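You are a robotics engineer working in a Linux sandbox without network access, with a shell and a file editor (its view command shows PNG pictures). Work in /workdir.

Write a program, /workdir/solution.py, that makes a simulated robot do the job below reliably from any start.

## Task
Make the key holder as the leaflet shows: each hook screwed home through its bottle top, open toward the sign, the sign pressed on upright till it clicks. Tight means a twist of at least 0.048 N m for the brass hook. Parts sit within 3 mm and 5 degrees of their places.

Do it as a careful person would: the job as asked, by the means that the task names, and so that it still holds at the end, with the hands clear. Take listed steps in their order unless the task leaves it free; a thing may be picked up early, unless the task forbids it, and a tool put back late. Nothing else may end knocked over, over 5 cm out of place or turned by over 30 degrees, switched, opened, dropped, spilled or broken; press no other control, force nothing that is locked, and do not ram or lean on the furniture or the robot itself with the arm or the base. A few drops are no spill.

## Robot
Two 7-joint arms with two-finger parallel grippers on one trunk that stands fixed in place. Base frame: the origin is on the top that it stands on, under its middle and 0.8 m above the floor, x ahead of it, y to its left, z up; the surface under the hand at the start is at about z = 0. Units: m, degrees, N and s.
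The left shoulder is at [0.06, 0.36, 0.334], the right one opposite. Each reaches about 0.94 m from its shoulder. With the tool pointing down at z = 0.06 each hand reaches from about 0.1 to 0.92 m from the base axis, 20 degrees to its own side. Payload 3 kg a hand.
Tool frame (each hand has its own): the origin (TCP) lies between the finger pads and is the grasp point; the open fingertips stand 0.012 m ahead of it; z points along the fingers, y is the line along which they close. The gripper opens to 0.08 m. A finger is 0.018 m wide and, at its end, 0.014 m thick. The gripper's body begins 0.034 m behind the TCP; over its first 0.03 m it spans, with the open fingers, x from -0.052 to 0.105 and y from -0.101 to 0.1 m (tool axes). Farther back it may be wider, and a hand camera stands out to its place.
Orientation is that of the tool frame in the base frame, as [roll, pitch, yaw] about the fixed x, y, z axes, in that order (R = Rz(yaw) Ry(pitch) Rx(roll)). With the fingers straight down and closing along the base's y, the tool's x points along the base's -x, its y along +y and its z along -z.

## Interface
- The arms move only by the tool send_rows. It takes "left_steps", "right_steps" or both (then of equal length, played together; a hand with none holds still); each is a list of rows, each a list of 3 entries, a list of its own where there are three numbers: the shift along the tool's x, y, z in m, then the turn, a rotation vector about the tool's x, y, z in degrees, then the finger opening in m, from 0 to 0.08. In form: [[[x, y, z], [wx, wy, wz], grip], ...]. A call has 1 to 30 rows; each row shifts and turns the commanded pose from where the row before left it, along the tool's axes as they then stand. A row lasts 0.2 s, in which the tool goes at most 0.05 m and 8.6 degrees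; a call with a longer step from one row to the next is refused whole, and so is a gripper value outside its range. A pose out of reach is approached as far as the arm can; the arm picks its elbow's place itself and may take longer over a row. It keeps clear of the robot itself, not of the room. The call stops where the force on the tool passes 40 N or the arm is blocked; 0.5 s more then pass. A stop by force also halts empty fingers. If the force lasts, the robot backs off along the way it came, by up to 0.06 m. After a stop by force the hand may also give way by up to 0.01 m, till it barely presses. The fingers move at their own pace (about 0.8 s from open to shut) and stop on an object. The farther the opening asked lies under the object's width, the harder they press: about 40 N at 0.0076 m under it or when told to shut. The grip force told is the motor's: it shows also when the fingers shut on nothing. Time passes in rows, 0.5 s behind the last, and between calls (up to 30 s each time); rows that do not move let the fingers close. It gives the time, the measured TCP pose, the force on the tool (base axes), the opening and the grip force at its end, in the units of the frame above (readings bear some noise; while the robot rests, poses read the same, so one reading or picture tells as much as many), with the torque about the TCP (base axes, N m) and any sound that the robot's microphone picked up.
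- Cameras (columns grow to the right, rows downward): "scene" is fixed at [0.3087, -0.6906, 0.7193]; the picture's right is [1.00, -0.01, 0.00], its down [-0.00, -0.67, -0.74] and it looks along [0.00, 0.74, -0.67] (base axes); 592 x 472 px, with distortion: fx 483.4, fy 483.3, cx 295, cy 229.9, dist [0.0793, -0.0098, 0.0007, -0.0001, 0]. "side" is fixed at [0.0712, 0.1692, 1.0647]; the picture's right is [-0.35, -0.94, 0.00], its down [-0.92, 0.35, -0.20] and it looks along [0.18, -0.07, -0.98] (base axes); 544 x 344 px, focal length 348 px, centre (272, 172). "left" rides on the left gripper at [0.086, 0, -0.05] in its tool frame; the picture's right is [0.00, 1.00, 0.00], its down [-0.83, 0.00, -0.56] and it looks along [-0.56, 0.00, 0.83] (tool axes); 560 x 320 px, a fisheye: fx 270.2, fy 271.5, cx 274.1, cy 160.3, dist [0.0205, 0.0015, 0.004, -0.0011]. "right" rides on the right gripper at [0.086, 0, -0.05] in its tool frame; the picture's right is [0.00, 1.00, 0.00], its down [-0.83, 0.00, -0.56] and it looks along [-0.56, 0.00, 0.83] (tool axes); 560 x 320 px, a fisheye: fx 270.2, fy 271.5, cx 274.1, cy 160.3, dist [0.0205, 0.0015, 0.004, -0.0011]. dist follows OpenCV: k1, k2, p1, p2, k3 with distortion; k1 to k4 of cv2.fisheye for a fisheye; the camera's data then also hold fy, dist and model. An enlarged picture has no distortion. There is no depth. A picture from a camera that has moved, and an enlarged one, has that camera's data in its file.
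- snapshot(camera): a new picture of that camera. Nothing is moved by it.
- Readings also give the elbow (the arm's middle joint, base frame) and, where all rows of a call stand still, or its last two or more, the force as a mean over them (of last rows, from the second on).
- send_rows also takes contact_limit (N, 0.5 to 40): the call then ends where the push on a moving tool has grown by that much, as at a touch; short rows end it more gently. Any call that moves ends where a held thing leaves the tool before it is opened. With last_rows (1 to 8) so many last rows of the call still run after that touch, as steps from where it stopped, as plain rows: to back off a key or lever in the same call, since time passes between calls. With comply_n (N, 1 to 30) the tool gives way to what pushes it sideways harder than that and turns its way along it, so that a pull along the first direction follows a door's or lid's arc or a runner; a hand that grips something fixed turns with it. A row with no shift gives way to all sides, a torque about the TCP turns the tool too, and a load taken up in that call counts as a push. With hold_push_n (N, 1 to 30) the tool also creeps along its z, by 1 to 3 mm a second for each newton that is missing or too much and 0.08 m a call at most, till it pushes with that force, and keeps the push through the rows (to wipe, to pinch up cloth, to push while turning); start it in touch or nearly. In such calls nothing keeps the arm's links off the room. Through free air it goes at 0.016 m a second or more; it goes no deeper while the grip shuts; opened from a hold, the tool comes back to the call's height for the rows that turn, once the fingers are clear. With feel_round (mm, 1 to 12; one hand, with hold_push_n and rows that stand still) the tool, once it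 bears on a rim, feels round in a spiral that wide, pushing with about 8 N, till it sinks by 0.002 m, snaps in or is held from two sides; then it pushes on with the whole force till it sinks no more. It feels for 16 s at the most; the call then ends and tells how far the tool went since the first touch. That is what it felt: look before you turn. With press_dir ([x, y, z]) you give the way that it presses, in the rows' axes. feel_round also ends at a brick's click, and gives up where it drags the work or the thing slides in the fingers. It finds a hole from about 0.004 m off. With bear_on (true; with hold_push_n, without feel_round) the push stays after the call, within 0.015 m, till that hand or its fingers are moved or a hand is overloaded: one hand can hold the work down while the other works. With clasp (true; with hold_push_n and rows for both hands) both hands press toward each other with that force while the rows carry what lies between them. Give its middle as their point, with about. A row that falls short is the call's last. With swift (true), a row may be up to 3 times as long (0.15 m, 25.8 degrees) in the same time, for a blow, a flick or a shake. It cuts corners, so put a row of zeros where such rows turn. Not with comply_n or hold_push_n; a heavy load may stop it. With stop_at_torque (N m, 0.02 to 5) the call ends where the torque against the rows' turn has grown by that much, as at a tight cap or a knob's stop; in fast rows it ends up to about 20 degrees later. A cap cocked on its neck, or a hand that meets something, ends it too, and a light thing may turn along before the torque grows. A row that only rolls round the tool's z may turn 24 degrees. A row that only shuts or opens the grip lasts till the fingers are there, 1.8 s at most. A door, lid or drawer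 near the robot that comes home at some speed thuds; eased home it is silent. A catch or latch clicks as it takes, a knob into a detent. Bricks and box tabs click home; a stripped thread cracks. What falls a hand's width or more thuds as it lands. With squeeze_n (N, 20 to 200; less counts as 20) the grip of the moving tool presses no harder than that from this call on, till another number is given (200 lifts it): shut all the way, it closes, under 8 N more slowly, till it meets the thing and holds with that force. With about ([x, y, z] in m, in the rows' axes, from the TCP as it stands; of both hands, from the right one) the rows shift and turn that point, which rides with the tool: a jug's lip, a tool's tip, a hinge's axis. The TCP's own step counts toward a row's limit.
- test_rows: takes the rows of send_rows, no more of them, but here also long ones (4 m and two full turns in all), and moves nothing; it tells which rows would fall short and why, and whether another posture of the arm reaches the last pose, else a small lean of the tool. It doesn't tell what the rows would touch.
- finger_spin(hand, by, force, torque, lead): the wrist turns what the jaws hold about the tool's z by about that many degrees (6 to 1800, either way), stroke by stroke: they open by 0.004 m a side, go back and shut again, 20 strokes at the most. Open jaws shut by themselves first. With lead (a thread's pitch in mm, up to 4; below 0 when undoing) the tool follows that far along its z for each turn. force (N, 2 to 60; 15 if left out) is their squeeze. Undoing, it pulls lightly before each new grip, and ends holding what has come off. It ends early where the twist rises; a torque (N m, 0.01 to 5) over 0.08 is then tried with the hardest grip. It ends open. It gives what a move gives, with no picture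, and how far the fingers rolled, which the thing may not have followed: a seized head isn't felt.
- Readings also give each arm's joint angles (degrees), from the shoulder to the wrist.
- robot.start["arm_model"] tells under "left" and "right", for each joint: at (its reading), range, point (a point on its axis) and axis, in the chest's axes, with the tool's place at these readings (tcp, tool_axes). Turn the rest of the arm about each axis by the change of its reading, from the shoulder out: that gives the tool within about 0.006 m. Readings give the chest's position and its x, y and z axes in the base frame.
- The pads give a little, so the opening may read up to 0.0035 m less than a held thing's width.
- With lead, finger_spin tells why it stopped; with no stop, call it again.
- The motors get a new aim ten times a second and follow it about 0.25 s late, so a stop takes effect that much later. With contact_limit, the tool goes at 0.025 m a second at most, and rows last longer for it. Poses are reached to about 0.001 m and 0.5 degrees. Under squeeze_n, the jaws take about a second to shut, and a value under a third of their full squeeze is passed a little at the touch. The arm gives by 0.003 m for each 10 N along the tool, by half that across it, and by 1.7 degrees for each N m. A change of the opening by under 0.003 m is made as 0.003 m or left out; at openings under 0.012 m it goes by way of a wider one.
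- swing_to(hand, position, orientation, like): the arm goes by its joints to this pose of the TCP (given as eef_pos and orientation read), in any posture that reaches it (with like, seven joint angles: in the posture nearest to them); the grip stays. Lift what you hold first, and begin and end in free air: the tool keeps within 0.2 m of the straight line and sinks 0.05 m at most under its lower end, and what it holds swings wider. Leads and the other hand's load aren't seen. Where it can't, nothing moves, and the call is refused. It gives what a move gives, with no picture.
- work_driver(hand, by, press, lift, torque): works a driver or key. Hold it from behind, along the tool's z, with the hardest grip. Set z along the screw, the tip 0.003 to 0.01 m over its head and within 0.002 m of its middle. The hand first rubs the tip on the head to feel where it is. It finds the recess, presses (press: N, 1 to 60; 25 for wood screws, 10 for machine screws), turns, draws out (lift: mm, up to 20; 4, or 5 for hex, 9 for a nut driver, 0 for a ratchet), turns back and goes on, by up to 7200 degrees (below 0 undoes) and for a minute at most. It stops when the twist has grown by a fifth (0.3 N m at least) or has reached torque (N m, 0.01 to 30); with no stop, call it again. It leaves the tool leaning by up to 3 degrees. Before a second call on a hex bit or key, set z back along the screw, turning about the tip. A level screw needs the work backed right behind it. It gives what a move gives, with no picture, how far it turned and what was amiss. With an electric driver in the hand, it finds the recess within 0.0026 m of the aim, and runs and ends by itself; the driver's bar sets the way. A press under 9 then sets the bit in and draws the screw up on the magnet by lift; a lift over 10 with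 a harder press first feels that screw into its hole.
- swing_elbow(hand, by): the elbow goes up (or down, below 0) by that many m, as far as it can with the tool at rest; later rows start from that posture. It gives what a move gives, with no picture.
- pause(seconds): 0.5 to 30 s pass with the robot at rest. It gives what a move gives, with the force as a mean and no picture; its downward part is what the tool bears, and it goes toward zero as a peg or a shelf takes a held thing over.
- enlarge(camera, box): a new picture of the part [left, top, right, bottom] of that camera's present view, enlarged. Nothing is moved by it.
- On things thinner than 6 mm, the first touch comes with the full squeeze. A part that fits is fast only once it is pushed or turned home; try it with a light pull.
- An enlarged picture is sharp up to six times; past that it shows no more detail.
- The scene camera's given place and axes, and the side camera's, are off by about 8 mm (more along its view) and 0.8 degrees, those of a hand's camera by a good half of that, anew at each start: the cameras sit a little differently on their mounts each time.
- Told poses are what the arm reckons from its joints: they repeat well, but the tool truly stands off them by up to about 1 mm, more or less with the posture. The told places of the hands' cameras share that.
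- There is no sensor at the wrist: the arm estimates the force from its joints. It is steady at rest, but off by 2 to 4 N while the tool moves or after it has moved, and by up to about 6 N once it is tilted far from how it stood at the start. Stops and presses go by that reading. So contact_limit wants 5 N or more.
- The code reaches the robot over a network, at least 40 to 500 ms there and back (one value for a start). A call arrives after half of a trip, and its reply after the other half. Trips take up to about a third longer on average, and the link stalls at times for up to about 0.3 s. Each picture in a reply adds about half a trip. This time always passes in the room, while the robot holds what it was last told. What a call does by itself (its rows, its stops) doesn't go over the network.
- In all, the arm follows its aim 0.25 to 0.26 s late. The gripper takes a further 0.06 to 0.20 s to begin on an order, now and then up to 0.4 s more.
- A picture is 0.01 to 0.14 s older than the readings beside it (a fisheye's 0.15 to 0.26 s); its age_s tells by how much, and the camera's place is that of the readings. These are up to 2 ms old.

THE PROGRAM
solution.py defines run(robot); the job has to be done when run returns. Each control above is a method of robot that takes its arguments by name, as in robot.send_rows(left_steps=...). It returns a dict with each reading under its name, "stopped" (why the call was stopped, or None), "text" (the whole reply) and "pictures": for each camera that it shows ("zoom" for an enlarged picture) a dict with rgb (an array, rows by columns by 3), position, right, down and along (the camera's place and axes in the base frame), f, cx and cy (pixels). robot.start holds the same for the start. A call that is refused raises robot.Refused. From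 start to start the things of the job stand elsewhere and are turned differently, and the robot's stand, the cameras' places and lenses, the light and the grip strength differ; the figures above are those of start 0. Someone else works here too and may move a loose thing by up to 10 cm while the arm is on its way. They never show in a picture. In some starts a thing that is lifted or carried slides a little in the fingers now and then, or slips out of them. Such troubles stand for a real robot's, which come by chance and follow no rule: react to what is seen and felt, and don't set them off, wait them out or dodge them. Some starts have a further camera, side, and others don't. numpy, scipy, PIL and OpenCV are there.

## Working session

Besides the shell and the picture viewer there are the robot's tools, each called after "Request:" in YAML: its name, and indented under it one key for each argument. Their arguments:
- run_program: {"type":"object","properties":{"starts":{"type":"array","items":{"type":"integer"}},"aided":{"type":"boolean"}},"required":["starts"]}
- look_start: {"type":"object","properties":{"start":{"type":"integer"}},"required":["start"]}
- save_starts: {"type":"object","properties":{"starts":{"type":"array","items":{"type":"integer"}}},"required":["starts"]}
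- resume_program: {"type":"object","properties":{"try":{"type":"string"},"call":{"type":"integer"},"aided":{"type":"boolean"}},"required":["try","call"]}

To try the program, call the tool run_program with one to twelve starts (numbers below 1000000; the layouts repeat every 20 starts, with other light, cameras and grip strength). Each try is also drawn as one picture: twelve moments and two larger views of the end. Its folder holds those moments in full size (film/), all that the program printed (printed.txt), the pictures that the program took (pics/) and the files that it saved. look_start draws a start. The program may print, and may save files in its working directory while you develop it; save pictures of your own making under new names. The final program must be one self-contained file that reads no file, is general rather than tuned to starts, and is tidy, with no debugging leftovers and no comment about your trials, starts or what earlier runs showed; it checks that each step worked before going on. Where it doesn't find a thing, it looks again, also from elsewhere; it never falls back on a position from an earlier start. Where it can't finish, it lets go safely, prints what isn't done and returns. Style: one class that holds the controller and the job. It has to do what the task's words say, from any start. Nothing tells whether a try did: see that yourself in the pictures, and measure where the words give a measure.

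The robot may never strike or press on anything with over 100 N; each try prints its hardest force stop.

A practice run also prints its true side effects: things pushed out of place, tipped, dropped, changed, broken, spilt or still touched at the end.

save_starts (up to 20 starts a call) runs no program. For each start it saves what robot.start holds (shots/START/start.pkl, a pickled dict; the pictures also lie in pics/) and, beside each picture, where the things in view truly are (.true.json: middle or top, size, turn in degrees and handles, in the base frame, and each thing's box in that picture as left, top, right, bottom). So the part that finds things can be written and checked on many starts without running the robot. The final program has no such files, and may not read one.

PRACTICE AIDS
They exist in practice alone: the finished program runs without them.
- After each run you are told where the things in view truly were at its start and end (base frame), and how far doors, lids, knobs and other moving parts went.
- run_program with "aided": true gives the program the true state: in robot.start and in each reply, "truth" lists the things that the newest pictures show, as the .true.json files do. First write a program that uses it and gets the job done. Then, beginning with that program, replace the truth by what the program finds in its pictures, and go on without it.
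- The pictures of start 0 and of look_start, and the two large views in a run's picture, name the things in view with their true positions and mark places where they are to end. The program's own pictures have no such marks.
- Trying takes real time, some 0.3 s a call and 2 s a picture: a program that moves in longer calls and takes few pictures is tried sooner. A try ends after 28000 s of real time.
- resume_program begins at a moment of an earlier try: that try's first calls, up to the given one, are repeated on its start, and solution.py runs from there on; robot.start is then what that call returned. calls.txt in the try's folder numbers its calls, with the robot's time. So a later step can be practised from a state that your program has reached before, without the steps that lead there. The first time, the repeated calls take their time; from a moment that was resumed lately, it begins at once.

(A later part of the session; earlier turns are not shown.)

Request:
run_program:
  starts: [119,113,116,105]
  aided: true

```text
start 119: the program ran to its end; ended at 330 s after 219 calls; force stops 0; side effects: none; picture: runs/042_start119/film.png
truly, at the start (base frame, m): drilled red top middle [0.41, 0.415, 0.013], turned -41.0 degrees; drilled orange top middle [0.199, 0.183, 0.015], turned 46.0 degrees; drilled yellow top middle [0.201, 0.298, 0.015], turned -39.0 degrees; drilled green top middle [0.259, 0.415, 0.013], turned 8.0 degrees; drilled blue top middle [0.357, 0.418, 0.012], turned 87.0 degrees; brass hook middle [0.425, 0.21, 0.061], turned -90.0 degrees; brass hook middle [0.425, 0.135, 0.061], turned -90.0 degrees; brass hook middle [0.425, 0.06, 0.061], turned -90.0 degrees; brass hook middle [0.425, -0.015, 0.061], turned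 -90.0 degrees; brass hook middle [0.425, -0.09, 0.061], turned -90.0 degrees; white sign middle [0.253, -0.192, 0.016], turned 149.0 degrees; key holder leaflet middle [0.694, 0.189, 0.133], turned -88.0 degrees; silver top board middle [0.36, 0.695, 0.024], turned -88.0 degrees; key holder board middle [0.33, 0.06, 0.017], turned -90.0 degrees; teal plaque middle [0.295, 0.06, 0.022], turned -90.0 degrees; wooden hanger middle [0.668, 0.699, 0.006], turned -88.0 degrees
truly, at the end (base frame, m): drilled red top middle [0.273, 0.21, 0.029], turned -122.0 degrees; drilled orange top middle [0.273, 0.135, 0.029], turned 32.0 degrees; drilled yellow top middle [0.273, 0.06, 0.029], turned -68.0 degrees; drilled green top middle [0.273, -0.015, 0.029], turned -94.0 degrees; drilled blue top middle [0.273, -0.09, 0.029], turned -18.0 degrees; brass hook middle [0.425, 0.21, 0.061], turned -90.0 degrees; brass hook middle [0.425, 0.135, 0.061], turned -90.0 degrees; brass hook middle [0.425, 0.06, 0.061], turned -90.0 degrees; brass hook middle [0.425, -0.015, 0.061], turned -90.0 degrees; brass hook middle [0.425, -0.09, 0.061], turned -90.0 degrees; white sign middle [0.327, 0.06, 0.034], turned -90.0 degrees; bit holder middle [0.57, -0.501, 0.189], turned to 0.0 degrees (shut 0.0, open 360.0); direction switch middle [0.483, -0.459, 0.16], slid to 0.0 (shut 0.0, open 0.008); cordless screwdriver middle [0.488, -0.457, 0.13], turned -28.0 degrees; screwdriver trigger middle [0.498, -0.462, 0.14], slid to -0.0 (shut 0.0, open 0.008); sponge middle [0.475, -0.65, 0.016]
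truly, parts that move: orange spray button slides from 0 (shut) to 3 (open) mm: -0 at the start, -0 to -0 on the way, -0 at the end; direction switch slides from 0 (shut) to 8 (open) mm: 0 at the start, 0 to 0 on the way, 0 at the end; screwdriver trigger slides from 0 (shut) to 8 (open) mm: -0 at the start, -0 to -0 on the way, -0 at the end; bit holder turns from 0 (shut) to 360 (open) degrees: 0 at the start, 0 to 0 on the way, 0 at the end
The key holder is made.

start 113: the program ran to its end; ended at 348 s after 210 calls; force stops 0; side effects: none; picture: runs/042_start113/film.png
truly, at the start (base frame, m): drilled red top middle [0.357, 0.252, 0.015], turned 108.0 degrees; drilled orange top middle [0.178, 0.084, 0.012], turned -140.0 degrees; drilled yellow top middle [0.403, 0.364, 0.014], turned -172.0 degrees; drilled green top middle [0.413, 0.221, 0.015], turned 169.0 degrees; drilled blue top middle [0.255, 0.318, 0.015], turned 41.0 degrees; brass hook middle [0.425, 0.16, 0.061], turned -90.0 degrees; brass hook middle [0.425, 0.085, 0.061], turned -90.0 degrees; brass hook middle [0.425, 0.01, 0.061], turned -90.0 degrees; brass hook middle [0.425, -0.065, 0.061], turned -90.0 degrees; brass hook middle [0.425, -0.14, 0.061], turned -90.0 degrees; white sign middle [0.383, -0.29, 0.016], turned -90.0 degrees; key holder leaflet middle [0.671, 0.141, 0.133], turned -84.0 degrees; silver top board middle [0.36, 0.645, 0.024], turned -88.0 degrees; key holder board middle [0.33, 0.01, 0.017], turned -90.0 degrees; wooden hanger middle [0.668, 0.649, 0.006], turned -88.0 degrees; teal plaque middle [0.295, 0.01, 0.022], turned -90.0 degrees
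truly, at the end (base frame, m): drilled red top middle [0.272, 0.159, 0.029], turned 106.0 degrees; drilled orange top middle [0.272, 0.085, 0.029], turned -145.0 degrees; drilled yellow top middle [0.272, 0.01, 0.029], turned 101.0 degrees; drilled green top middle [0.272, -0.065, 0.029], turned 124.0 degrees; drilled blue top middle [0.272, -0.14, 0.029], turned 10.0 degrees; brass hook middle [0.425, 0.16, 0.061], turned -90.0 degrees; brass hook middle [0.425, 0.085, 0.061], turned -90.0 degrees; brass hook middle [0.425, 0.01, 0.061], turned -90.0 degrees; brass hook middle [0.425, -0.065, 0.061], turned -90.0 degrees; brass hook middle [0.425, -0.14, 0.061], turned -90.0 degrees; white sign middle [0.327, 0.01, 0.034], turned -90.0 degrees; bit holder middle [0.57, -0.551, 0.189], turned to 0.0 degrees (shut 0.0, open 360.0); direction switch middle [0.483, -0.509, 0.16], slid to 0.0 (shut 0.0, open 0.008); cordless screwdriver middle [0.488, -0.507, 0.13], turned -28.0 degrees; screwdriver trigger middle [0.498, -0.512, 0.14], slid to -0.0 (shut 0.0, open 0.008); silver top board middle [0.36, 0.645, 0.024], turned -88.0 degrees
truly, parts that move: bit holder turns from 0 (shut) to 360 (open) degrees: 0 at the start, 0 to 0 on the way, 0 at the end; direction switch slides from 0 (shut) to 8 (open) mm: 0 at the start, 0 to 0 on the way, 0 at the end; screwdriver trigger slides from 0 (shut) to 8 (open) mm: -0 at the start, -0 to -0 on the way, -0 at the end
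The key holder is made.

start 116: the program ran to its end; ended at 429 s after 198 calls; force stops 0; side effects: none; picture: runs/042_start116/film.png
truly, at the start (base frame, m): drilled red top middle [0.434, 0.368, 0.012], turned -177.0 degrees; drilled orange top middle [0.187, 0.043, 0.015], turned 81.0 degrees; drilled yellow top middle [0.202, 0.1, 0.015], turned 160.0 degrees; drilled green top middle [0.196, 0.365, 0.013], turned -147.0 degrees; drilled blue top middle [0.261, 0.316, 0.015], turned 46.0 degrees; brass hook middle [0.425, 0.16, 0.061], turned -90.0 degrees; brass hook middle [0.425, 0.085, 0.061], turned -90.0 degrees; brass hook middle [0.425, 0.01, 0.061], turned -90.0 degrees; brass hook middle [0.425, -0.065, 0.061], turned -90.0 degrees; brass hook middle [0.425, -0.14, 0.061], turned -90.0 degrees; white sign middle [0.323, -0.292, 0.016], turned -151.0 degrees; key holder leaflet middle [0.688, 0.096, 0.133], turned -75.0 degrees; key holder board middle [0.33, 0.01, 0.017], turned -90.0 degrees; silver top board middle [0.36, 0.645, 0.024], turned -88.0 degrees; teal plaque middle [0.295, 0.01, 0.022], turned -90.0 degrees; cordless screwdriver middle [0.488, -0.507, 0.13], turned -28.0 degrees
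truly, at the end (base frame, m): drilled red top middle [0.273, 0.161, 0.029], turned -118.0 degrees; drilled orange top middle [0.273, 0.086, 0.029], turned 96.0 degrees; drilled yellow top middle [0.273, 0.011, 0.029], turned 145.0 degrees; drilled green top middle [0.272, -0.064, 0.029], turned -127.0 degrees; drilled blue top middle [0.272, -0.139, 0.029], turned 16.0 degrees; brass hook middle [0.425, 0.16, 0.061], turned -90.0 degrees; brass hook middle [0.425, 0.085, 0.061], turned -90.0 degrees; brass hook middle [0.425, 0.01, 0.061], turned -90.0 degrees; brass hook middle [0.425, -0.065, 0.061], turned -90.0 degrees; brass hook middle [0.425, -0.14, 0.061], turned -90.0 degrees; white sign middle [0.327, 0.011, 0.034], turned -90.0 degrees; bit holder middle [0.57, -0.551, 0.189], turned to 0.0 degrees (shut 0.0, open 360.0); direction switch middle [0.483, -0.509, 0.16], slid to 0.0 (shut 0.0, open 0.008); cordless screwdriver middle [0.488, -0.507, 0.13], turned -28.0 degrees; silver top board middle [0.36, 0.645, 0.024], turned -88.0 degrees; battery pack middle [0.487, -0.507, 0.03], turned -28.0 degrees
truly, parts that move: direction switch slides from 0 (shut) to 8 (open) mm: 0 at the start, 0 to 0 on the way, 0 at the end; bit holder turns from 0 (shut) to 360 (open) degrees: 0 at the start, 0 to 0 on the way, 0 at the end; screwdriver trigger slides from 0 (shut) to 8 (open) mm: -0 at the start, -0 to -0 on the way, -0 at the end
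The key holder is made.

start 105: the program ran to its end; ended at 327 s after 218 calls; force stops 0; side effects: none; picture: runs/042_start105/film.png
truly, at the start (base frame, m): drilled red top middle [0.393, 0.346, 0.015], turned -170.0 degrees; drilled orange top middle [0.213, 0.315, 0.015], turned -127.0 degrees; drilled yellow top middle [0.254, 0.247, 0.015], turned -104.0 degrees; drilled green top middle [0.18, 0.108, 0.013], turned 39.0 degrees; drilled blue top middle [0.28, 0.365, 0.013], turned 168.0 degrees; brass hook middle [0.425, 0.16, 0.061], turned -90.0 degrees; brass hook middle [0.425, 0.085, 0.061], turned -90.0 degrees; brass hook middle [0.425, 0.01, 0.061], turned -90.0 degrees; brass hook middle [0.425, -0.065, 0.061], turned -90.0 degrees; brass hook middle [0.425, -0.14, 0.061], turned -90.0 degrees; white sign middle [0.359, -0.29, 0.016], turned -79.0 degrees; key holder leaflet middle [0.688, 0.127, 0.133], turned -90.0 degrees; silver top board middle [0.36, 0.645, 0.024], turned -89.0 degrees; wooden hanger middle [0.668, 0.649, 0.006], turned -88.0 degrees; key holder board middle [0.33, 0.01, 0.017], turned -90.0 degrees; orange spray button middle [0.77, -0.47, 0.19], slid to -0.0 (shut 0.0, open 0.003)
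truly, at the end (base frame, m): drilled red top middle [0.274, 0.16, 0.029], turned -169.0 degrees; drilled orange top middle [0.274, 0.086, 0.029], turned -141.0 degrees; drilled yellow top middle [0.273, 0.01, 0.029], turned -118.0 degrees; drilled green top middle [0.273, -0.064, 0.029], turned 2.0 degrees; drilled blue top middle [0.273, -0.139, 0.029], turned 92.0 degrees; brass hook middle [0.425, 0.16, 0.061], turned -90.0 degrees; brass hook middle [0.425, 0.085, 0.061], turned -90.0 degrees; brass hook middle [0.425, 0.01, 0.061], turned -90.0 degrees; brass hook middle [0.425, -0.065, 0.061], turned -90.0 degrees; brass hook middle [0.425, -0.14, 0.061], turned -90.0 degrees; white sign middle [0.328, 0.01, 0.034], turned -90.0 degrees; bit holder middle [0.57, -0.551, 0.189], turned to 0.0 degrees (shut 0.0, open 360.0); direction switch middle [0.483, -0.509, 0.16], slid to 0.0 (shut 0.0, open 0.008); cordless screwdriver middle [0.488, -0.507, 0.13], turned -28.0 degrees; screwdriver trigger middle [0.498, -0.512, 0.14], slid to -0.0 (shut 0.0, open 0.008); silver top board middle [0.36, 0.645, 0.024], turned -89.0 degrees
truly, parts that move: orange spray button slides from 0 (shut) to 3 (open) mm: -0 at the start, -0 to -0 on the way, -0 at the end; bit holder turns from 0 (shut) to 360 (open) degrees: 0 at the start, 0 to 0 on the way, 0 at the end; direction switch slides from 0 (shut) to 8 (open) mm: 0 at the start, 0 to 0 on the way, 0 at the end; screwdriver trigger slides from 0 (shut) to 8 (open) mm: -0 at the start, -0 to -0 on the way, -0 at the end
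[80]   MOVED yellow [0.254 0.247 0.015] [0.282 0.321 0.015] 0
The key holder is made.
```

```bash
cd /workdir && grep "== seat_top green" runs/042_start119/log.txt; N=$(grep "== seat_top green" runs/042_start119/log.txt | head -1 | awk '{print $NF}'); python3 dev/tools.py "VERBOSE=0; HOOKS=[]
def SCRIPT(k):
    k.aim={h:k.measured(h) for h in SIDE}; k.hand='left'; k.opening={'left':0.08,'right':GAP}; k.run()
" 042_start119 $N; tail -22 dev/wrap.py
```

```text
[196] == seat_top green call 128
[231] == seat_top green call 145
    def fix_hook(s, c):
        return super().fix_hook(c) if c.split()[0] in HOOKS else True

class Counted:
    calls = 0
    def __init__(s, robot): s.r = robot; s.start = robot.start; s.Refused = robot.Refused
    def __getattr__(s, n):
        def f(**k):
            Counted.calls += 1
            return getattr(s.r, n)(**k)
        return f

def run(robot):
    robot = Counted(robot)
    if 'STATE' in globals():
        import base64, zlib
        k = Dev.__new__(Dev); st = pickle.loads(zlib.decompress(base64.b64decode(STATE))); Counted.calls = st.pop('calls'); k.__dict__.update(st); k.robot = robot
        k.__dict__.setdefault('held_aside', None); k.__dict__.setdefault('refusals', []); k.__dict__.setdefault('blocked_grasps', []); k.reading.update(robot.start); k.survey = lambda: True
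    else:
        k = Dev(robot)
    if 'SCRIPT' in globals(): return SCRIPT(k)
    k.run()
```

Request:
resume_program:
  try: "039_start119"
  call: 128
  aided: true

```text
start 119: the program ran to its end; ended at 297 s after 67 calls; force stops 0; side effects: none; picture: runs/043_start119/film.png
truly, at the start (base frame, m): drilled red top middle [0.41, 0.415, 0.013], turned -41.0 degrees; drilled orange top middle [0.199, 0.183, 0.015], turned 46.0 degrees; drilled yellow top middle [0.201, 0.298, 0.015], turned -39.0 degrees; drilled green top middle [0.259, 0.415, 0.013], turned 8.0 degrees; drilled blue top middle [0.357, 0.418, 0.012], turned 87.0 degrees; brass hook middle [0.425, 0.21, 0.061], turned -90.0 degrees; brass hook middle [0.425, 0.135, 0.061], turned -90.0 degrees; brass hook middle [0.425, 0.06, 0.061], turned -90.0 degrees; brass hook middle [0.425, -0.015, 0.061], turned -90.0 degrees; brass hook middle [0.425, -0.09, 0.061], turned -90.0 degrees; white sign middle [0.253, -0.192, 0.016], turned 149.0 degrees; key holder leaflet middle [0.694, 0.189, 0.133], turned -88.0 degrees; silver top board middle [0.36, 0.695, 0.024], turned -88.0 degrees; key holder board middle [0.33, 0.06, 0.017], turned -90.0 degrees; teal plaque middle [0.295, 0.06, 0.022], turned -90.0 degrees; wooden hanger middle [0.668, 0.699, 0.006], turned -88.0 degrees
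truly, at the end (base frame, m): drilled red top middle [0.273, 0.21, 0.029], turned -123.0 degrees; drilled orange top middle [0.273, 0.134, 0.029], turned 31.0 degrees; drilled yellow top middle [0.273, 0.06, 0.029], turned -39.0 degrees; drilled green top middle [0.195, 0.465, 0.006], turned -14.0 degrees; drilled blue top middle [0.357, 0.418, 0.012], turned 87.0 degrees; brass hook middle [0.425, 0.21, 0.061], turned -90.0 degrees; brass hook middle [0.425, 0.135, 0.061], turned -90.0 degrees; brass hook middle [0.425, 0.06, 0.061], turned -90.0 degrees; brass hook middle [0.425, -0.015, 0.061], turned -90.0 degrees; brass hook middle [0.425, -0.09, 0.061], turned -90.0 degrees; white sign middle [0.253, -0.192, 0.016], turned 149.0 degrees; bit holder middle [0.57, -0.501, 0.189], turned to 0.0 degrees (shut 0.0, open 360.0); direction switch middle [0.483, -0.459, 0.16], slid to 0.0 (shut 0.0, open 0.008); cordless screwdriver middle [0.488, -0.457, 0.13], turned -28.0 degrees; screwdriver trigger middle [0.498, -0.462, 0.14], slid to -0.0 (shut 0.0, open 0.008); silver top board middle [0.36, 0.695, 0.024], turned -88.0 degrees
truly, parts that move: orange spray button slides from 0 (shut) to 3 (open) mm: -0 at the start, -0 to -0 on the way, -0 at the end; bit holder turns from 0 (shut) to 360 (open) degrees: 0 at the start, 0 to 0 on the way, 0 at the end; direction switch slides from 0 (shut) to 8 (open) mm: 0 at the start, 0 to 0 on the way, 0 at the end; screwdriver trigger slides from 0 (shut) to 8 (open) mm: -0 at the start, -0 to -0 on the way, -0 at the end
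[229]   MOVED green [0.192 0.483 0.006] [0.192 0.467 0.006] 0
[229] TROUBLE RuntimeError('a pose was out of reach')
[233] TROUBLE RuntimeError('a pose was out of reach')
[235] TROUBLE RuntimeError('a pose was out of reach')
[236] TROUBLE RuntimeError('a pose was out of reach')
[240] TROUBLE RuntimeError('a pose was out of reach')
Not done: the green top is not in place; the blue top is not in place; the sign is not in place; the red hook is not in place; the orange hook is not in place; the yellow hook is not in place; the green hook is not in place; the blue hook is not in place; the hands are not clear.
```

```bash
cd /workdir && cut -c1-330 runs/043_start119/log.txt | head -50
```

```text
[199] == <lambda> call 128
[199] == -> True
[199] == seat_top green call 128
[201]  #2 top green  NONE truth [0.192, 0.482, 0.006] share -1.00 
[205]   noticed green [190.2 482.    5.1] tilt 0.0 err [-1.8 -0.  -0.9] ttilt 0
[205]   refused 0 of 0 [] FAILED
[208]  #5 top green  [190.9 482.6   6.8] tilt 0.3 err [-1.1  0.6  0.8] ttilt 0 share 1.00 
[208]   refused 0 of 0 [] FAILED
[208]   refused 0 of 0 [] FAILED
[208]  slide free green
[227]     l 11 C at [189.  481.3  27.1] off [-0.7 -0.1  4.2] F [0.0, 1.4, 1.5] w 0.0 Tz 0.02 hd -135.2 STOP 10 (left
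[229]     l 8 {'hold_push_n': 6, 'press_dir': [-0.49999999999999994, -1.2246467991473532e-16, 0.8660254037844387], 'contact_limit': 15} at [189.4 465.3  26.9] off [ 0.4 14.  -0.2] F [-0.8, 3.9, 7.0] w 0.0 Tz 0.2 hd -135.1 left hand out of reach, approached as far as the arm can: row 5 (row 5: the arm would meet the robot's body;
[229]   MOVED green [0.192 0.483 0.006] [0.192 0.467 0.006] 0
[229] TROUBLE RuntimeError('a pose was out of reach')
[229] == -> False
[229] == seat_top green call 145
[230]   refused 0 of 0 [] FAILED
[233]     l 8  at [189.6 465.1  28.2] off [-22.3 -55.2 -53. ] F [-1.3, 1.4, 0.4] w 0.0801 Tz 0.1 hd -135.2 left hand out of reach, approached as far as the arm can: row 1 (row 1: the arm would meet the robot's body; short by 0.008 m and 0.0 degrees)
[233] TROUBLE RuntimeError('a pose was out of reach')
[233] == -> False
[233] == seat_top green call 148
[233]   refused 0 of 0 [] FAILED
[235]     l 8  at [189.6 465.1  28.2] off [-22.3 -55.2 -53. ] F [-1.2, 1.5, 0.4] w 0.0801 Tz 0.09 hd -135.2 left hand out of reach, approached as far as the arm can: row 1 (row 1: the arm would meet the robot's body; short by 0.01 m and 0.0 degrees)
[235] TROUBLE RuntimeError('a pose was out of reach')
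[235] == -> False
[235] == seat_top green call 150
[235]   refused 0 of 0 [] FAILED
[236]     l 8  at [189.6 465.1  28.2] off [-22.3 -55.2 -53. ] F [-1.3, 1.4, 0.4] w 0.0801 Tz 0.12 hd -135.2 left hand out of reach, approached as far as the arm can: row 1 (row 1: the arm would meet the robot's body; short by 0.01 m and 0.0 degrees)
[236] TROUBLE RuntimeError('a pose was out of reach')
[236] == -> False
[236] == seat_top blue call 152
[240]     l 12  at [189.6 465.1  28.1] off [-168.4   14.2  -40.4] F [-1.3, 1.4, 0.5] w 0.0602 Tz 0.11 hd -135.2 left hand out of reach, approached as far as the arm can: row 1 (row 1: the arm would meet the robot's body; short by 0.01 m and 0.0 degrees)
[240] TROUBLE RuntimeError('a pose was out of reach')
[240] == -> False
[240] == seat_top blue call 154
[244]     l 12  at [189.6 465.1  28.1] off [-168.4   14.2  -40.4] F [-1.1, 1.6, 0.4] w 0.0602 Tz 0.11 hd -135.2 left hand out of reach, approached as far as the arm can: row 1 (row 1: the arm would meet the robot's body; short by 0.02 m and 0.0 degrees)
[244] TROUBLE RuntimeError('a pose was out of reach')
[244] == -> False
[244] == seat_top blue call 156
[247]     l 12  at [189.6 465.1  28.1] off [-168.4   14.2  -40.4] F [-1.2, 1.4, 0.4] w 0.0602 Tz 0.12 hd -135.2 left hand out of reach, approached as far as the arm can: row 1 (row 1: the arm would meet the robot's body; short by 0.02 m and 0.0 degrees)
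[247] TROUBLE RuntimeError('a pose was out of reach')
[247] == -> False
[247] == seat_top blue call 158
[250]     l 12  at [189.6 465.1  28.1] off [-168.4   14.2  -40.4] F [-1.3, 1.6, 0.4] w 0.0602 Tz 0.11 hd -135.2 left hand out of reach, approached as far as the arm can: row 1 (row 1: the arm would meet the robot's body; short by 0.02 m and 0.0 degrees)
[250] TROUBLE RuntimeError('a pose was out of reach')
[250] == -> False
[250] == seat_top green call 160
[250]   refused 0 of 0 [] FAILED
[253]     l 8  at [189.6 465.1  28.1] off [-22.3 -55.2 -53.1] F [-1.2, 1.6, 0.3] w 0.0801 Tz 0.11 hd -135.2 left hand out of reach, approached as far as the arm can: row 1 (row 1: the arm would meet the robot's body; short by 0.01 m and 0.0 degrees)
[253] TROUBLE RuntimeError('a pose was out of reach')
```

```bash
cd /workdir && ls && wc -l src/*.py && cat src/a_head.py src/b_control.py
```

```text
dev
pics
runs
shots
solution.py
src
start0
tmp
   88 src/a_head.py
  323 src/b_control.py
  391 src/c_camera.py
  194 src/d_find.py
  352 src/e_job.py
  304 src/f_hook.py
   92 src/g_run.py
 1744 total
"""Makes the key holder: tops into their seats, the sign onto its pegs, the hooks screwed home.

Poses are 4 x 4 matrices, lengths are metres and angles degrees. The plaque's frame lies on the
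table under its middle, with x toward the hook rack and y toward the red seat.
"""
import re

import cv2
import numpy as np
from scipy.optimize import least_squares
from scipy.spatial.transform import Rotation

MM = 0.001
UP = np.array([0.0, 0.0, 1.0])

# The arms: side of the trunk, and the turn that the last joint allows, counted from straight out.
SIDE, OTHER = {'left': 1, 'right': -1}, {'left': 'right', 'right': 'left'}
WRIST_RANGE = {'left': (-29, 299), 'right': (61, 389)}
WRIST_BACK, WRIST_ASIDE = 0.207, 0.088
ARM_SPAN = (0.2, 0.705)
UPRIGHT_RADIUS = 0.091
PARK_OUT, PARK_ASIDE, PARK_HEIGHT = 0.37, 0.24, 0.38
FINGERTIP = 0.012
GAP = 0.038
GOES, IN_A_ROW = 12, 4
LEANS = (0, 15, -15, 30, -30, 40, 50)
FINE_LEANS = LEANS + (-37, -22, -7, 7, 22, 35, 43, 46, 48, 52, 54, 57)

# Solids as (x from, x to, y from, y to, z from, z to): the hand in the tool's frame, ...
HAND = [(-0.022, 0.022, -0.102, 0.102, -0.11, -0.034), (-0.032, 0.032, -0.06, 0.06, -0.11, -0.06),
        (-0.052, -0.026, -0.016, 0.016, -0.081, -0.046), (0.068, 0.095, -0.022, 0.022, -0.085, -0.049),
        (0.032, 0.106, -0.022, 0.022, -0.095, -0.06)]
FOREARM = (-0.06, 0.06, -0.06, 0.06, -0.30, -0.12)
# ... in the plaque's frame the board with what is fixed on it ...
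BOARD = (-0.11, 0.18, -0.35, 0.35, 0.0, 0.009)
PLAQUE = (-0.055, 0.055, -0.19, 0.19, 0.009, 0.027)
RACK = (0.115, 0.145, -0.19, 0.19, 0.009, 0.032)
FITTINGS = [(-0.069, 0.069, -0.115, 0.115, 0.009, 0.018), (-0.034, 0.034, -0.205, 0.205, 0.009, 0.018),
            (0.154, 0.175, -0.3, 0.3, 0.009, 0.033), (0.028, 0.036, 0.036, 0.044, 0.027, 0.035),
            (0.028, 0.036, -0.044, -0.036, 0.027, 0.035), RACK]
# ... and the room left to the things on either side of the board, and to the leaflet that leans behind it.
KEEP_OUT = [(0.09, 0.7, -1.0, -0.455, 0.0, 0.23), (-0.11, 0.09, -1.0, -0.48, 0.0, 0.035),
            (-0.085, 0.025, -0.48, -0.417, 0.0, 0.022), (-0.095, 0.7, 0.433, 1.0, 0.0, 0.032)]
LEAFLET, LEAFLET_X, LEAFLET_LEAN = (0.0, 0.3, -0.25, 0.5, -0.1, 0.315), 0.215, 28
# The part of the table in which loose parts are looked for: its middle's x and its size.
WATCHED_X, WATCHED = 0.025, np.array([0.48, 0.94])

# The leaflet's order of the tops, with each one's hue, the leeway of that hue and its least saturation.
TOPS = {'red': (0, 11, 0.25), 'orange': (22, 7, 0.4), 'yellow': (56, 15, 0.2),
        'green': (126, 19, 0.18), 'blue': (224, 20, 0.15)}
TEAL, BRASS, WOOD = (178, 16, 0.25), (46, 12, 0.5), (30, 14, 0.2)
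SEAT_X, SEAT_PITCH, SEAT_FLOOR, SEAT_RADIUS, PILOT_RADIUS = -0.022, 0.075, 0.023, 0.016, 0.0019
TOP_RADIUS, TOP_HEIGHT, TOP_HOLE, TOP_GRIP = 0.015, 0.012, 0.0025, 0.0173
TOP_PROFILE = [(0.0149, 0.0), (0.0147, 0.011), (0.01455, 0.0116), (0.0137, 0.012)]

SIGN = (-0.06, 0.06, -0.015, 0.015, 0.0, 0.014)
SIGN_X, SIGN_GRIP = 0.032, 0.016
# How it can lie, flat or over an edge of the board: its height, and its tilts about its length and its width.
SIGN_LIES = [(0.009, 0, 0), (0.0, 0, 0), (0.006, 22, 0), (0.006, -22, 0), (0.009, 0, 9), (0.009, 0, -9)]
PEG_Y = 0.04
PEG_PROFILE = [(0.004, 0.0), (0.004, 0.006), (0.00275, 0.008)]
LETTERS = [np.array(outline) * MM for outline in (
    [(-20.5, 10.3), (-20.5, -10.2), (-16.4, -10.2), (-16.4, -0.6), (-14.3, -10.2), (-10.2, -10.2), (-12.8, 0.9),
     (-10.5, 10.3), (-14.6, 10.3), (-16.4, 2.4), (-16.4, 10.3)],
    [(-9.3, 10.3), (-9.3, -10.2), (-0.9, -10.2), (-0.9, -6.2), (-5.2, -6.2), (-5.2, -1.5), (-1.3, -1.5), (-1.3, 2.4),
     (-5.2, 2.4), (-5.2, 6.3), (-1.1, 6.3), (-1.1, 10.3)],
    [(-0.2, 10.3), (2.9, -3.3), (2.9, -10.2), (6.7, -10.2), (6.7, -3.3), (9.9, 10.3), (5.9, 10.3), (4.8, 3.6),
     (3.7, 10.3)],
    [(15.4, 10.5), (12.8, 10.0), (11.4, 8.8), (10.6, 6.8), (10.7, 4.0), (11.7, 1.6), (15.9, -2.8), (16.5, -4.3),
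     (16.4, -6.2), (15.5, -6.9), (14.5, -6.1), (14.5, -2.6), (10.6, -2.6), (10.7, -6.0), (11.3, -8.3), (13.0, -9.9),
     (15.7, -10.5), (18.3, -9.9), (19.7, -8.5), (20.5, -5.9), (20.5, -2.8), (19.4, -0.2), (15.2, 4.1), (14.4, 5.9),
     (15.3, 7.0), (16.3, 6.3), (16.4, 4.4), (20.4, 4.4), (20.2, 6.9), (19.4, 8.8), (17.8, 10.1)])]

# A hook, from the top of its loop down, with x the way that it is open.
RACK_X, HOOK_RACKED, HOOK_SET, HOOK_HOME = 0.13, 0.108, 0.113, 0.11
HOOK_LOOP = (-0.025, 0.025, -0.005, 0.005, -0.046, 0.002)
HOOK_SHANK = (-0.005, 0.005, -0.005, 0.005, -0.096, -0.046)
WIRE_RADIUS, HOOK_TIP = 0.00165, np.array([0.0, 0.0, -0.0968])
WIRE = np.array([(x, 0, z) for x, z in (
    (21.5, -31), (22.6, -20.5), (20.1, -12.5), (14.5, -5), (5.3, -1), (-4.2, -0.5), (-13.2, -4.2), (-19.7, -11),
    (-22.7, -20), (-22.5, -29), (-18.2, -37.7), (-3.5, -49.7), (0, -55.7), (0, -73))]) * MM
COLLAR_PROFILE = [(0.00165, -0.073), (0.0048, -0.0752), (0.0048, -0.076)]
THREAD_PROFILE = [(0.00175, -0.085), (0.00175, -0.0928), (0.0001, -0.0968)]
NUDGES = np.array([(x, y, 0) for x, y in (
    (0, 0), (0, 0), (1.5, 0), (-1.5, 0), (0, 1.5), (0, -1.5), (3, 0), (-3, 0))]) * MM
HALF_TURNS, PAST_HOME, CLEAR_OF_LOOP, HOOK_GAP = 12, 8, 0.06, 0.02
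HANDING_OVER = (0.38, 0.0, 0.26)


class KeyHolder:
    """The controller of the two arms and their cameras, and the job that is done with them."""

    def __init__(self, robot):
        self.robot = robot
        self.reading = dict(robot.start)
        chest = np.array(robot.start['chest position'])
        self.shoulder = {hand: chest + robot.start['arm_model'][hand]['point'][0] for hand in SIDE}
        self.uprights = np.array([chest[:2] - (0.03, 0)] + [shoulder[:2] for shoulder in self.shoulder.values()])
        self.bulk = np.vstack([self.filled(solid, 0.04) for solid in HAND + [FOREARM]])
        self.aim = {hand: self.measured(hand) for hand in SIDE}
        self.opening = dict.fromkeys(SIDE, 0.08)
        self.lens = {hand: robot.start['pictures'][hand] for hand in SIDE}
        self.mount = {hand: self.between(self.aim[hand], self.told_camera(self.lens[hand])) for hand in SIDE}
        self.mount_error = {hand: np.eye(4) for hand in SIDE}
        self.hand = None
        self.held, self.held_aside = None, None
        self.plaque = None
        self.parts = {}
        self.done = set()
        self.vain_views, self.refusals, self.blocked_grasps = [], [], []
        self.clicked = False

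    # ---- Geometry ----

    @staticmethod
    def pose(shift=(0, 0, 0), turn=(0, 0, 0)):
        pose = np.eye(4)
        pose[:3, :3] = Rotation.from_rotvec(np.array(turn, float), degrees=True).as_matrix()
        pose[:3, 3] = shift
        return pose

    @staticmethod
    def turn_of(pose):
        return Rotation.from_matrix(pose[:3, :3]).as_rotvec(degrees=True)

    @staticmethod
    def between(start, end):
        return np.linalg.inv(start) @ end

    @staticmethod
    def carry(pose, points):
        return np.asarray(points, float) @ pose[:3, :3].T + pose[:3, 3]

    @staticmethod
    def tilt_of(pose):
        return np.degrees(np.arccos(min(1.0, abs(pose[2, 2]))))

    @staticmethod
    def heading_of(pose):
        return np.degrees(np.arctan2(pose[1, 0], pose[0, 0]))

    @staticmethod
    def wrapped(angle, middle=0.0):
        return (angle - middle + 180) % 360 - 180 + middle

    @staticmethod
    def ring(radius, height=0.0, count=48):
        angles = np.arange(count) * 2 * np.pi / count
        return np.c_[radius * np.cos(angles), radius * np.sin(angles), np.full(count, height)]

    @staticmethod
    def filled(solid, spacing):
        spans = [np.linspace(low, high, int(np.ceil((high - low) / spacing)) + 1)
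                 for low, high in np.reshape(solid, (3, 2))]
        return np.stack(np.meshgrid(*spans), -1).reshape(-1, 3)

    @staticmethod
    def combinations(*choices):
        return np.stack(np.meshgrid(*choices), -1).reshape(-1, len(choices)).astype(float)

    def close(self, pose, other, distance, angle):
        step = self.between(pose, other)
        return np.linalg.norm(step[:3, 3]) < distance and np.linalg.norm(self.turn_of(step)) < angle

    def raised(self, pose, height):
        return self.pose(height * UP) @ pose

    def backed(self, tool, distance):
        return tool @ self.pose((0, 0, -distance))

    def downward(self, point, heading, lean=0.0):
        """The tool pointing down at a point, its camera toward a heading, leant about its closing line."""
        return self.pose(point, heading * UP) @ self.pose(turn=(180, 0, 0)) @ self.pose(turn=(0, lean, 0))

    @staticmethod
    def swing(axis, onto=UP):
        """The shortest turn that takes the direction onto to the direction axis."""
        hinge = np.cross(onto, axis)
        sine = np.linalg.norm(hinge)
        return hinge / max(sine, 1e-9) * np.degrees(np.arctan2(sine, onto @ axis))

    # ---- Reach and room ----

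    def wrist(self, hand, tool):
        """How far the wrist is from the shoulder, and the last joint's turn, for a pose of the tool."""
        along = tool[:3, 2]
        flange = tool[:3, 3] - WRIST_BACK * along - self.shoulder[hand]
        outward = flange - (flange @ along) * along
        outward /= np.linalg.norm(outward)
        turn = np.degrees(np.arctan2(-tool[:3, 0] @ np.cross(along, outward), tool[:3, 0] @ outward))
        return np.linalg.norm(flange - WRIST_ASIDE * outward), self.wrapped(turn, np.mean(WRIST_RANGE[hand]))

    def elbow_room(self, hand, tool):
        """How freely the hand moves near the robot itself: zero where it can go no nearer, one where it is free."""
        aside = np.linalg.norm(self.carry(tool, self.bulk)[:, None, :2] - self.uprights, axis=2).min()
        return min((aside - UPRIGHT_RADIUS) / 0.02, (self.wrist(hand, tool)[0] - ARM_SPAN[0]) / 0.07)

    def strain(self, hand, tool):
        """Zero for a pose in easy reach, one at the edge of the arm's range, infinite beyond it."""
        span, turn = self.wrist(hand, tool)
        low, high = WRIST_RANGE[hand]
        spare = min(self.elbow_room(hand, tool), (ARM_SPAN[1] - span) / 0.035, (min(turn - low, high - turn) - 5) / 35)
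        return max(0.0, 1 - spare) if spare >= 0 else np.inf

    def obstacles(self, but=None):
        """All that stands in the way, as frame, solid and the rounding of its upright edges."""
        found = [(np.eye(4), (-1, 2, -2, 2, -1, 0.28 if self.plaque is None else 0.0), 0.0)]
        if self.plaque is not None:
            found += [(self.plaque, solid, 0.0) for solid in [BOARD, PLAQUE] + FITTINGS + KEEP_OUT]
            found.append((self.plaque @ self.pose((LEAFLET_X, 0, 0), (0, LEAFLET_LEAN, 0)), LEAFLET, 0.0))
        if self.held_aside:
            found += [(self.aim[OTHER[self.hand]], solid, 0.0) for solid in HAND + [FOREARM]]
        for name, pose in self.parts.items():
            if name != but and not (self.held and self.held[0] == name):
                found += [(pose, solid, rounding) for solid, rounding in self.shape(name)]
        frames = np.linalg.inv(np.array([frame for frame, _, _ in found]))
        solids = np.array([solid for _, solid, _ in found]).reshape(-1, 3, 2)
        frames[:, :3, 3] -= solids.mean(2)
        return frames, np.diff(solids)[..., 0] / 2, np.array([rounding for _, _, rounding in found])

    @staticmethod
    def shape(name):
        if name in TOPS:
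            return [((-TOP_RADIUS, TOP_RADIUS, -TOP_RADIUS, TOP_RADIUS, 0.0, TOP_HEIGHT), TOP_RADIUS)]
        return [(SIGN, 0.0)] if name == 'sign' else [(HOOK_LOOP, 0.0), (HOOK_SHANK, 0.0)]

    def body(self, opening, load=None):
        """Points that fill the hand, and the part that it holds, in the tool's frame."""
        half = opening / 2
        finger = np.vstack([self.filled((-0.009, 0.009, half, half + 0.0145, -0.004, FINGERTIP), 0.006),
                            self.filled((-0.01, 0.01, half + 0.006, half + 0.027, -0.034, -0.014), 0.011)])
        points = [finger, finger * (1, -1, 1), self.filled(FOREARM, 0.04)]
        points += [self.filled(solid, 0.015) for solid in HAND]
        if load:
            points += [self.carry(load[1], self.filled(solid, 0.012)) for solid, _ in self.shape(load[0])]
        return np.vstack(points)

    @staticmethod
    def room(pose, points, obstacles):
        """The least distance from points, given in a pose's frame, to the obstacles."""
        frames, halves, roundings = obstacles
        placed = frames @ pose
        beyond = np.abs(points @ placed[:, :3, :3].transpose(0, 2, 1) + placed[:, None, :3, 3]) - halves[:, None]
        flat = np.maximum(beyond[..., :2] + roundings[:, None, None], 0)
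        aside = np.maximum(np.hypot(flat[..., 0], flat[..., 1]) - roundings[:, None], 0)
        return np.hypot(aside, np.maximum(beyond[..., 2], 0)).min()

    # ---- Motion ----

    def measured(self, hand):
        pose = self.pose(self.reading[hand + '_eef_pos'])
        pose[:3, :3] = Rotation.from_euler('xyz', self.reading[hand + '_orientation'], degrees=True).as_matrix()
        return pose

    def width(self):
        return self.reading[self.hand + '_width']

    def rows(self, poses):
        steps = [self.between(start, end) for start, end in zip([self.aim[self.hand]] + poses, poses)]
        return [[step[:3, 3].tolist(), self.turn_of(step).tolist(), self.opening[self.hand]] for step in steps]

    def send(self, rows, **options):
        """Plays rows on the working hand. Tells whether a stop that the options ask for ended them."""
        hand = self.hand
        reply = self.robot.send_rows(**{hand + '_steps': rows}, **options)
        self.reading.update(reply)
        self.clicked |= any(sound in str(reply.get('heard')) for sound in ('snap', 'click'))
        for shift, turn, _ in rows:
            self.aim[hand] = self.aim[hand] @ self.pose(shift, turn)
        short = 'out of reach' in reply['text'] and not self.close(self.aim[hand], self.measured(hand), 0.004, 3)
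        if reply['stopped'] or short:
            self.aim[hand] = self.measured(hand)
        if self.held and self.width() < self.held[2] / 2:
            name, self.held = self.held[0], None
            if name in self.loose():
                del self.parts[name]
            raise RuntimeError(f'the {self.title(name)} left the fingers')
        if short or (reply['stopped'] and not {'contact_limit', 'stop_at_torque'} & set(options)):
            raise RuntimeError(reply['stopped'] or 'a pose was out of reach')
        return bool(reply['stopped'])

    def follow(self, poses, **options):
        rows = self.rows(poses)
        return any(self.send(rows[first:first + 30], **options) for first in range(0, len(rows), 30))

    def line(self, start, end, pace=0.04):
        shift, turn = end[:3, 3] - start[:3, 3], self.turn_of(self.between(start, end))
        count = max(1, int(np.ceil(max(np.linalg.norm(shift) / pace, np.linalg.norm(turn) / 8.4))))
        return [self.pose(shift * share) @ start @ self.pose(turn=turn * share)
                for share in np.arange(1, count + 1) / count]

    def move(self, goal, pace=0.04, rest=0, **options):
        return self.follow(self.line(self.aim[self.hand], goal, pace) + [goal] * rest, **options)

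    def settle_at(self, goal):
        """Goes to a near pose and takes out what the arm is left off it by."""
        self.move(goal, 0.02, rest=2)
        self.aim[self.hand] = self.measured(self.hand)
        if np.linalg.norm((self.aim[self.hand] - goal)[:3, 3]) > 0.3 * MM:
            self.move(goal, rest=1)

    def feel_to(self, goal, pace, enough=0.0):
        """Moves toward a goal till the tool meets something, or is near enough. Returns how far short it is left.

        The force that the arm reckons can mimic a touch, so a touch counts only if a second go gets no farther.
        """
        short = np.inf
        while self.move(goal, pace, contact_limit=8):
            before, short = short, np.linalg.norm((self.aim[self.hand] - goal)[:3, 3])
            if short <= enough or before - short < 0.8 * MM:
                return short
        return 0.0

    def set_opening(self, opening, **options):
        self.opening[self.hand] = opening
        self.send([[[0, 0, 0], [0, 0, 0], opening]], **options)

    def sweep(self, start, goal):
        """Poses from start to goal that turn the wrist the way that it can go."""
        ends = []
        for tool in (start, goal):
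            lean = self.swing(-tool[:3, 2])
            out = tool[:3, 3] - WRIST_BACK * tool[:3, 2] - self.shoulder[self.hand]
            heading = self.wrapped(self.heading_of(self.pose(turn=-lean) @ tool),
                                   np.degrees(np.arctan2(out[1], out[0])) + self.wrist(self.hand, tool)[1])
            ends.append(np.r_[tool[:3, 3], lean, heading])
        change = ends[1] - ends[0]
        count = max(1, int(np.ceil(max(np.linalg.norm(change[:3]) / 0.038, np.linalg.norm(change[3:]) / 8))))
        return [self.pose(state[:3], state[3:6]) @ self.downward((0, 0, 0), state[6])
                for state in np.linspace(ends[0], ends[1], count + 1)]

    def arched(self, poses, direction, free):
        """The poses, each shifted in a direction till it is free, and then as far as makes them one arch."""
        needs = [next((shift for shift in np.arange(0, 0.4, 0.01) if free(self.pose(shift * direction) @ pose)), 0.0)
                 for pose in poses]
        arch = np.array(needs)
        for first in range(len(needs)):
            for last in range(first + 2, len(needs)):
                chord = np.linspace(needs[first], needs[last], last - first + 1)
                arch[first:last + 1] = np.maximum(arch[first:last + 1], chord)
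        return [self.pose(shift * direction) @ pose for pose, shift in zip(poses, arch)]

    def route(self, goal):
        """Poses to the goal that bow out from the robot and arch over all obstacles."""
        hand, start = self.hand, self.aim[self.hand]
        points, obstacles = self.body(max(self.width(), self.opening[hand]), self.held), self.obstacles()
        poses = self.sweep(start, goal)
        if len(poses) > 2:
            bowed = self.arched(poses, np.array([1.0, 0, 0]), lambda pose: self.elbow_room(hand, pose) > 0.6)
            poses = [start] + bowed[1:-1] + [goal]
        poses = self.arched(poses, UP, lambda pose: self.room(pose, points, obstacles) > 0.016)
        rise, fall = poses[0][2, 3] > start[2, 3] + MM, poses[-1][2, 3] > goal[2, 3] + MM
        poses = [start] + poses[:1] * 2 * int(rise) + poses[1:] + [poses[-1], goal] * int(fall)
        return [pose for before, after in zip(poses, poses[1:]) for pose in self.line(before, after, 0.048)]

    def reaches(self, poses):
        """Asks the robot whether the working hand can follow these poses, once it is clear of where it is."""
        poses = poses[::-1][::len(poses) // 28 + 1][::-1]
        text = self.robot.test_rows(**{self.hand + '_steps': self.rows(poses)})['text']
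        short = re.search(r'fall short: row (?:\d+, )*(\d+)', text)
        return short is None or int(short[1]) <= min(3, len(poses) - 4)

    def travel(self, goal, opening=None):
        if opening is not None:
            self.opening[self.hand] = opening
        self.follow(self.route(goal) + [goal] * 2)
        self.aim[self.hand] = self.measured(self.hand)

    def park(self):
        if self.hand:
            place = self.shoulder[self.hand] + (PARK_OUT, PARK_ASIDE * SIDE[self.hand], 0)
            self.travel(self.downward((*place[:2], PARK_HEIGHT), 180))
            self.hand = None
        return True

    def use(self, hand):
        """Makes this the working hand; the other one waits out of its way."""
        if self.hand != hand:
            self.park()
            self.hand = hand

    def switch_to(self, hand):
        """Makes this the working hand while the other one stays where it is, with what it holds."""
        self.hand, self.held, self.held_aside = hand, self.held_aside, self.held

    def first_in_reach(self, options):
        """Of (cost, hand, poses to pass, ...) the cheapest that the robot says it can follow.

        A refusal counts against that hand's options at that place, and most against those that end in a like pose.
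        """
        costs, hands = np.array([option[0] for option in options], float), np.array([option[1] for option in options])
        ends = np.reshape([option[2][-1] for option in options], (-1, 4, 4))

        def doubt(hand, refused):
            there = (hands == hand) & (np.linalg.norm((ends - refused)[:, :3, 3], axis=1) < 0.13)
            return there * (0.1 + np.maximum(0, 0.4 - np.linalg.norm(ends - refused, axis=(1, 2))))

        costs += sum(doubt(*refusal) for refusal in self.refusals)
        for _ in range(70):
            if not np.isfinite(costs).any():
                break
            best = np.argmin(costs + 0.4 * (hands != self.hand))
            _, hand, poses = options[best][:3]
            self.use(hand)
            if self.reaches(self.route(poses[0]) + list(poses[1:])):
                return options[best]
            self.refusals.append((hand, poses[-1]))
            costs += doubt(hand, poses[-1])
            costs[best] = np.inf
        return None
```

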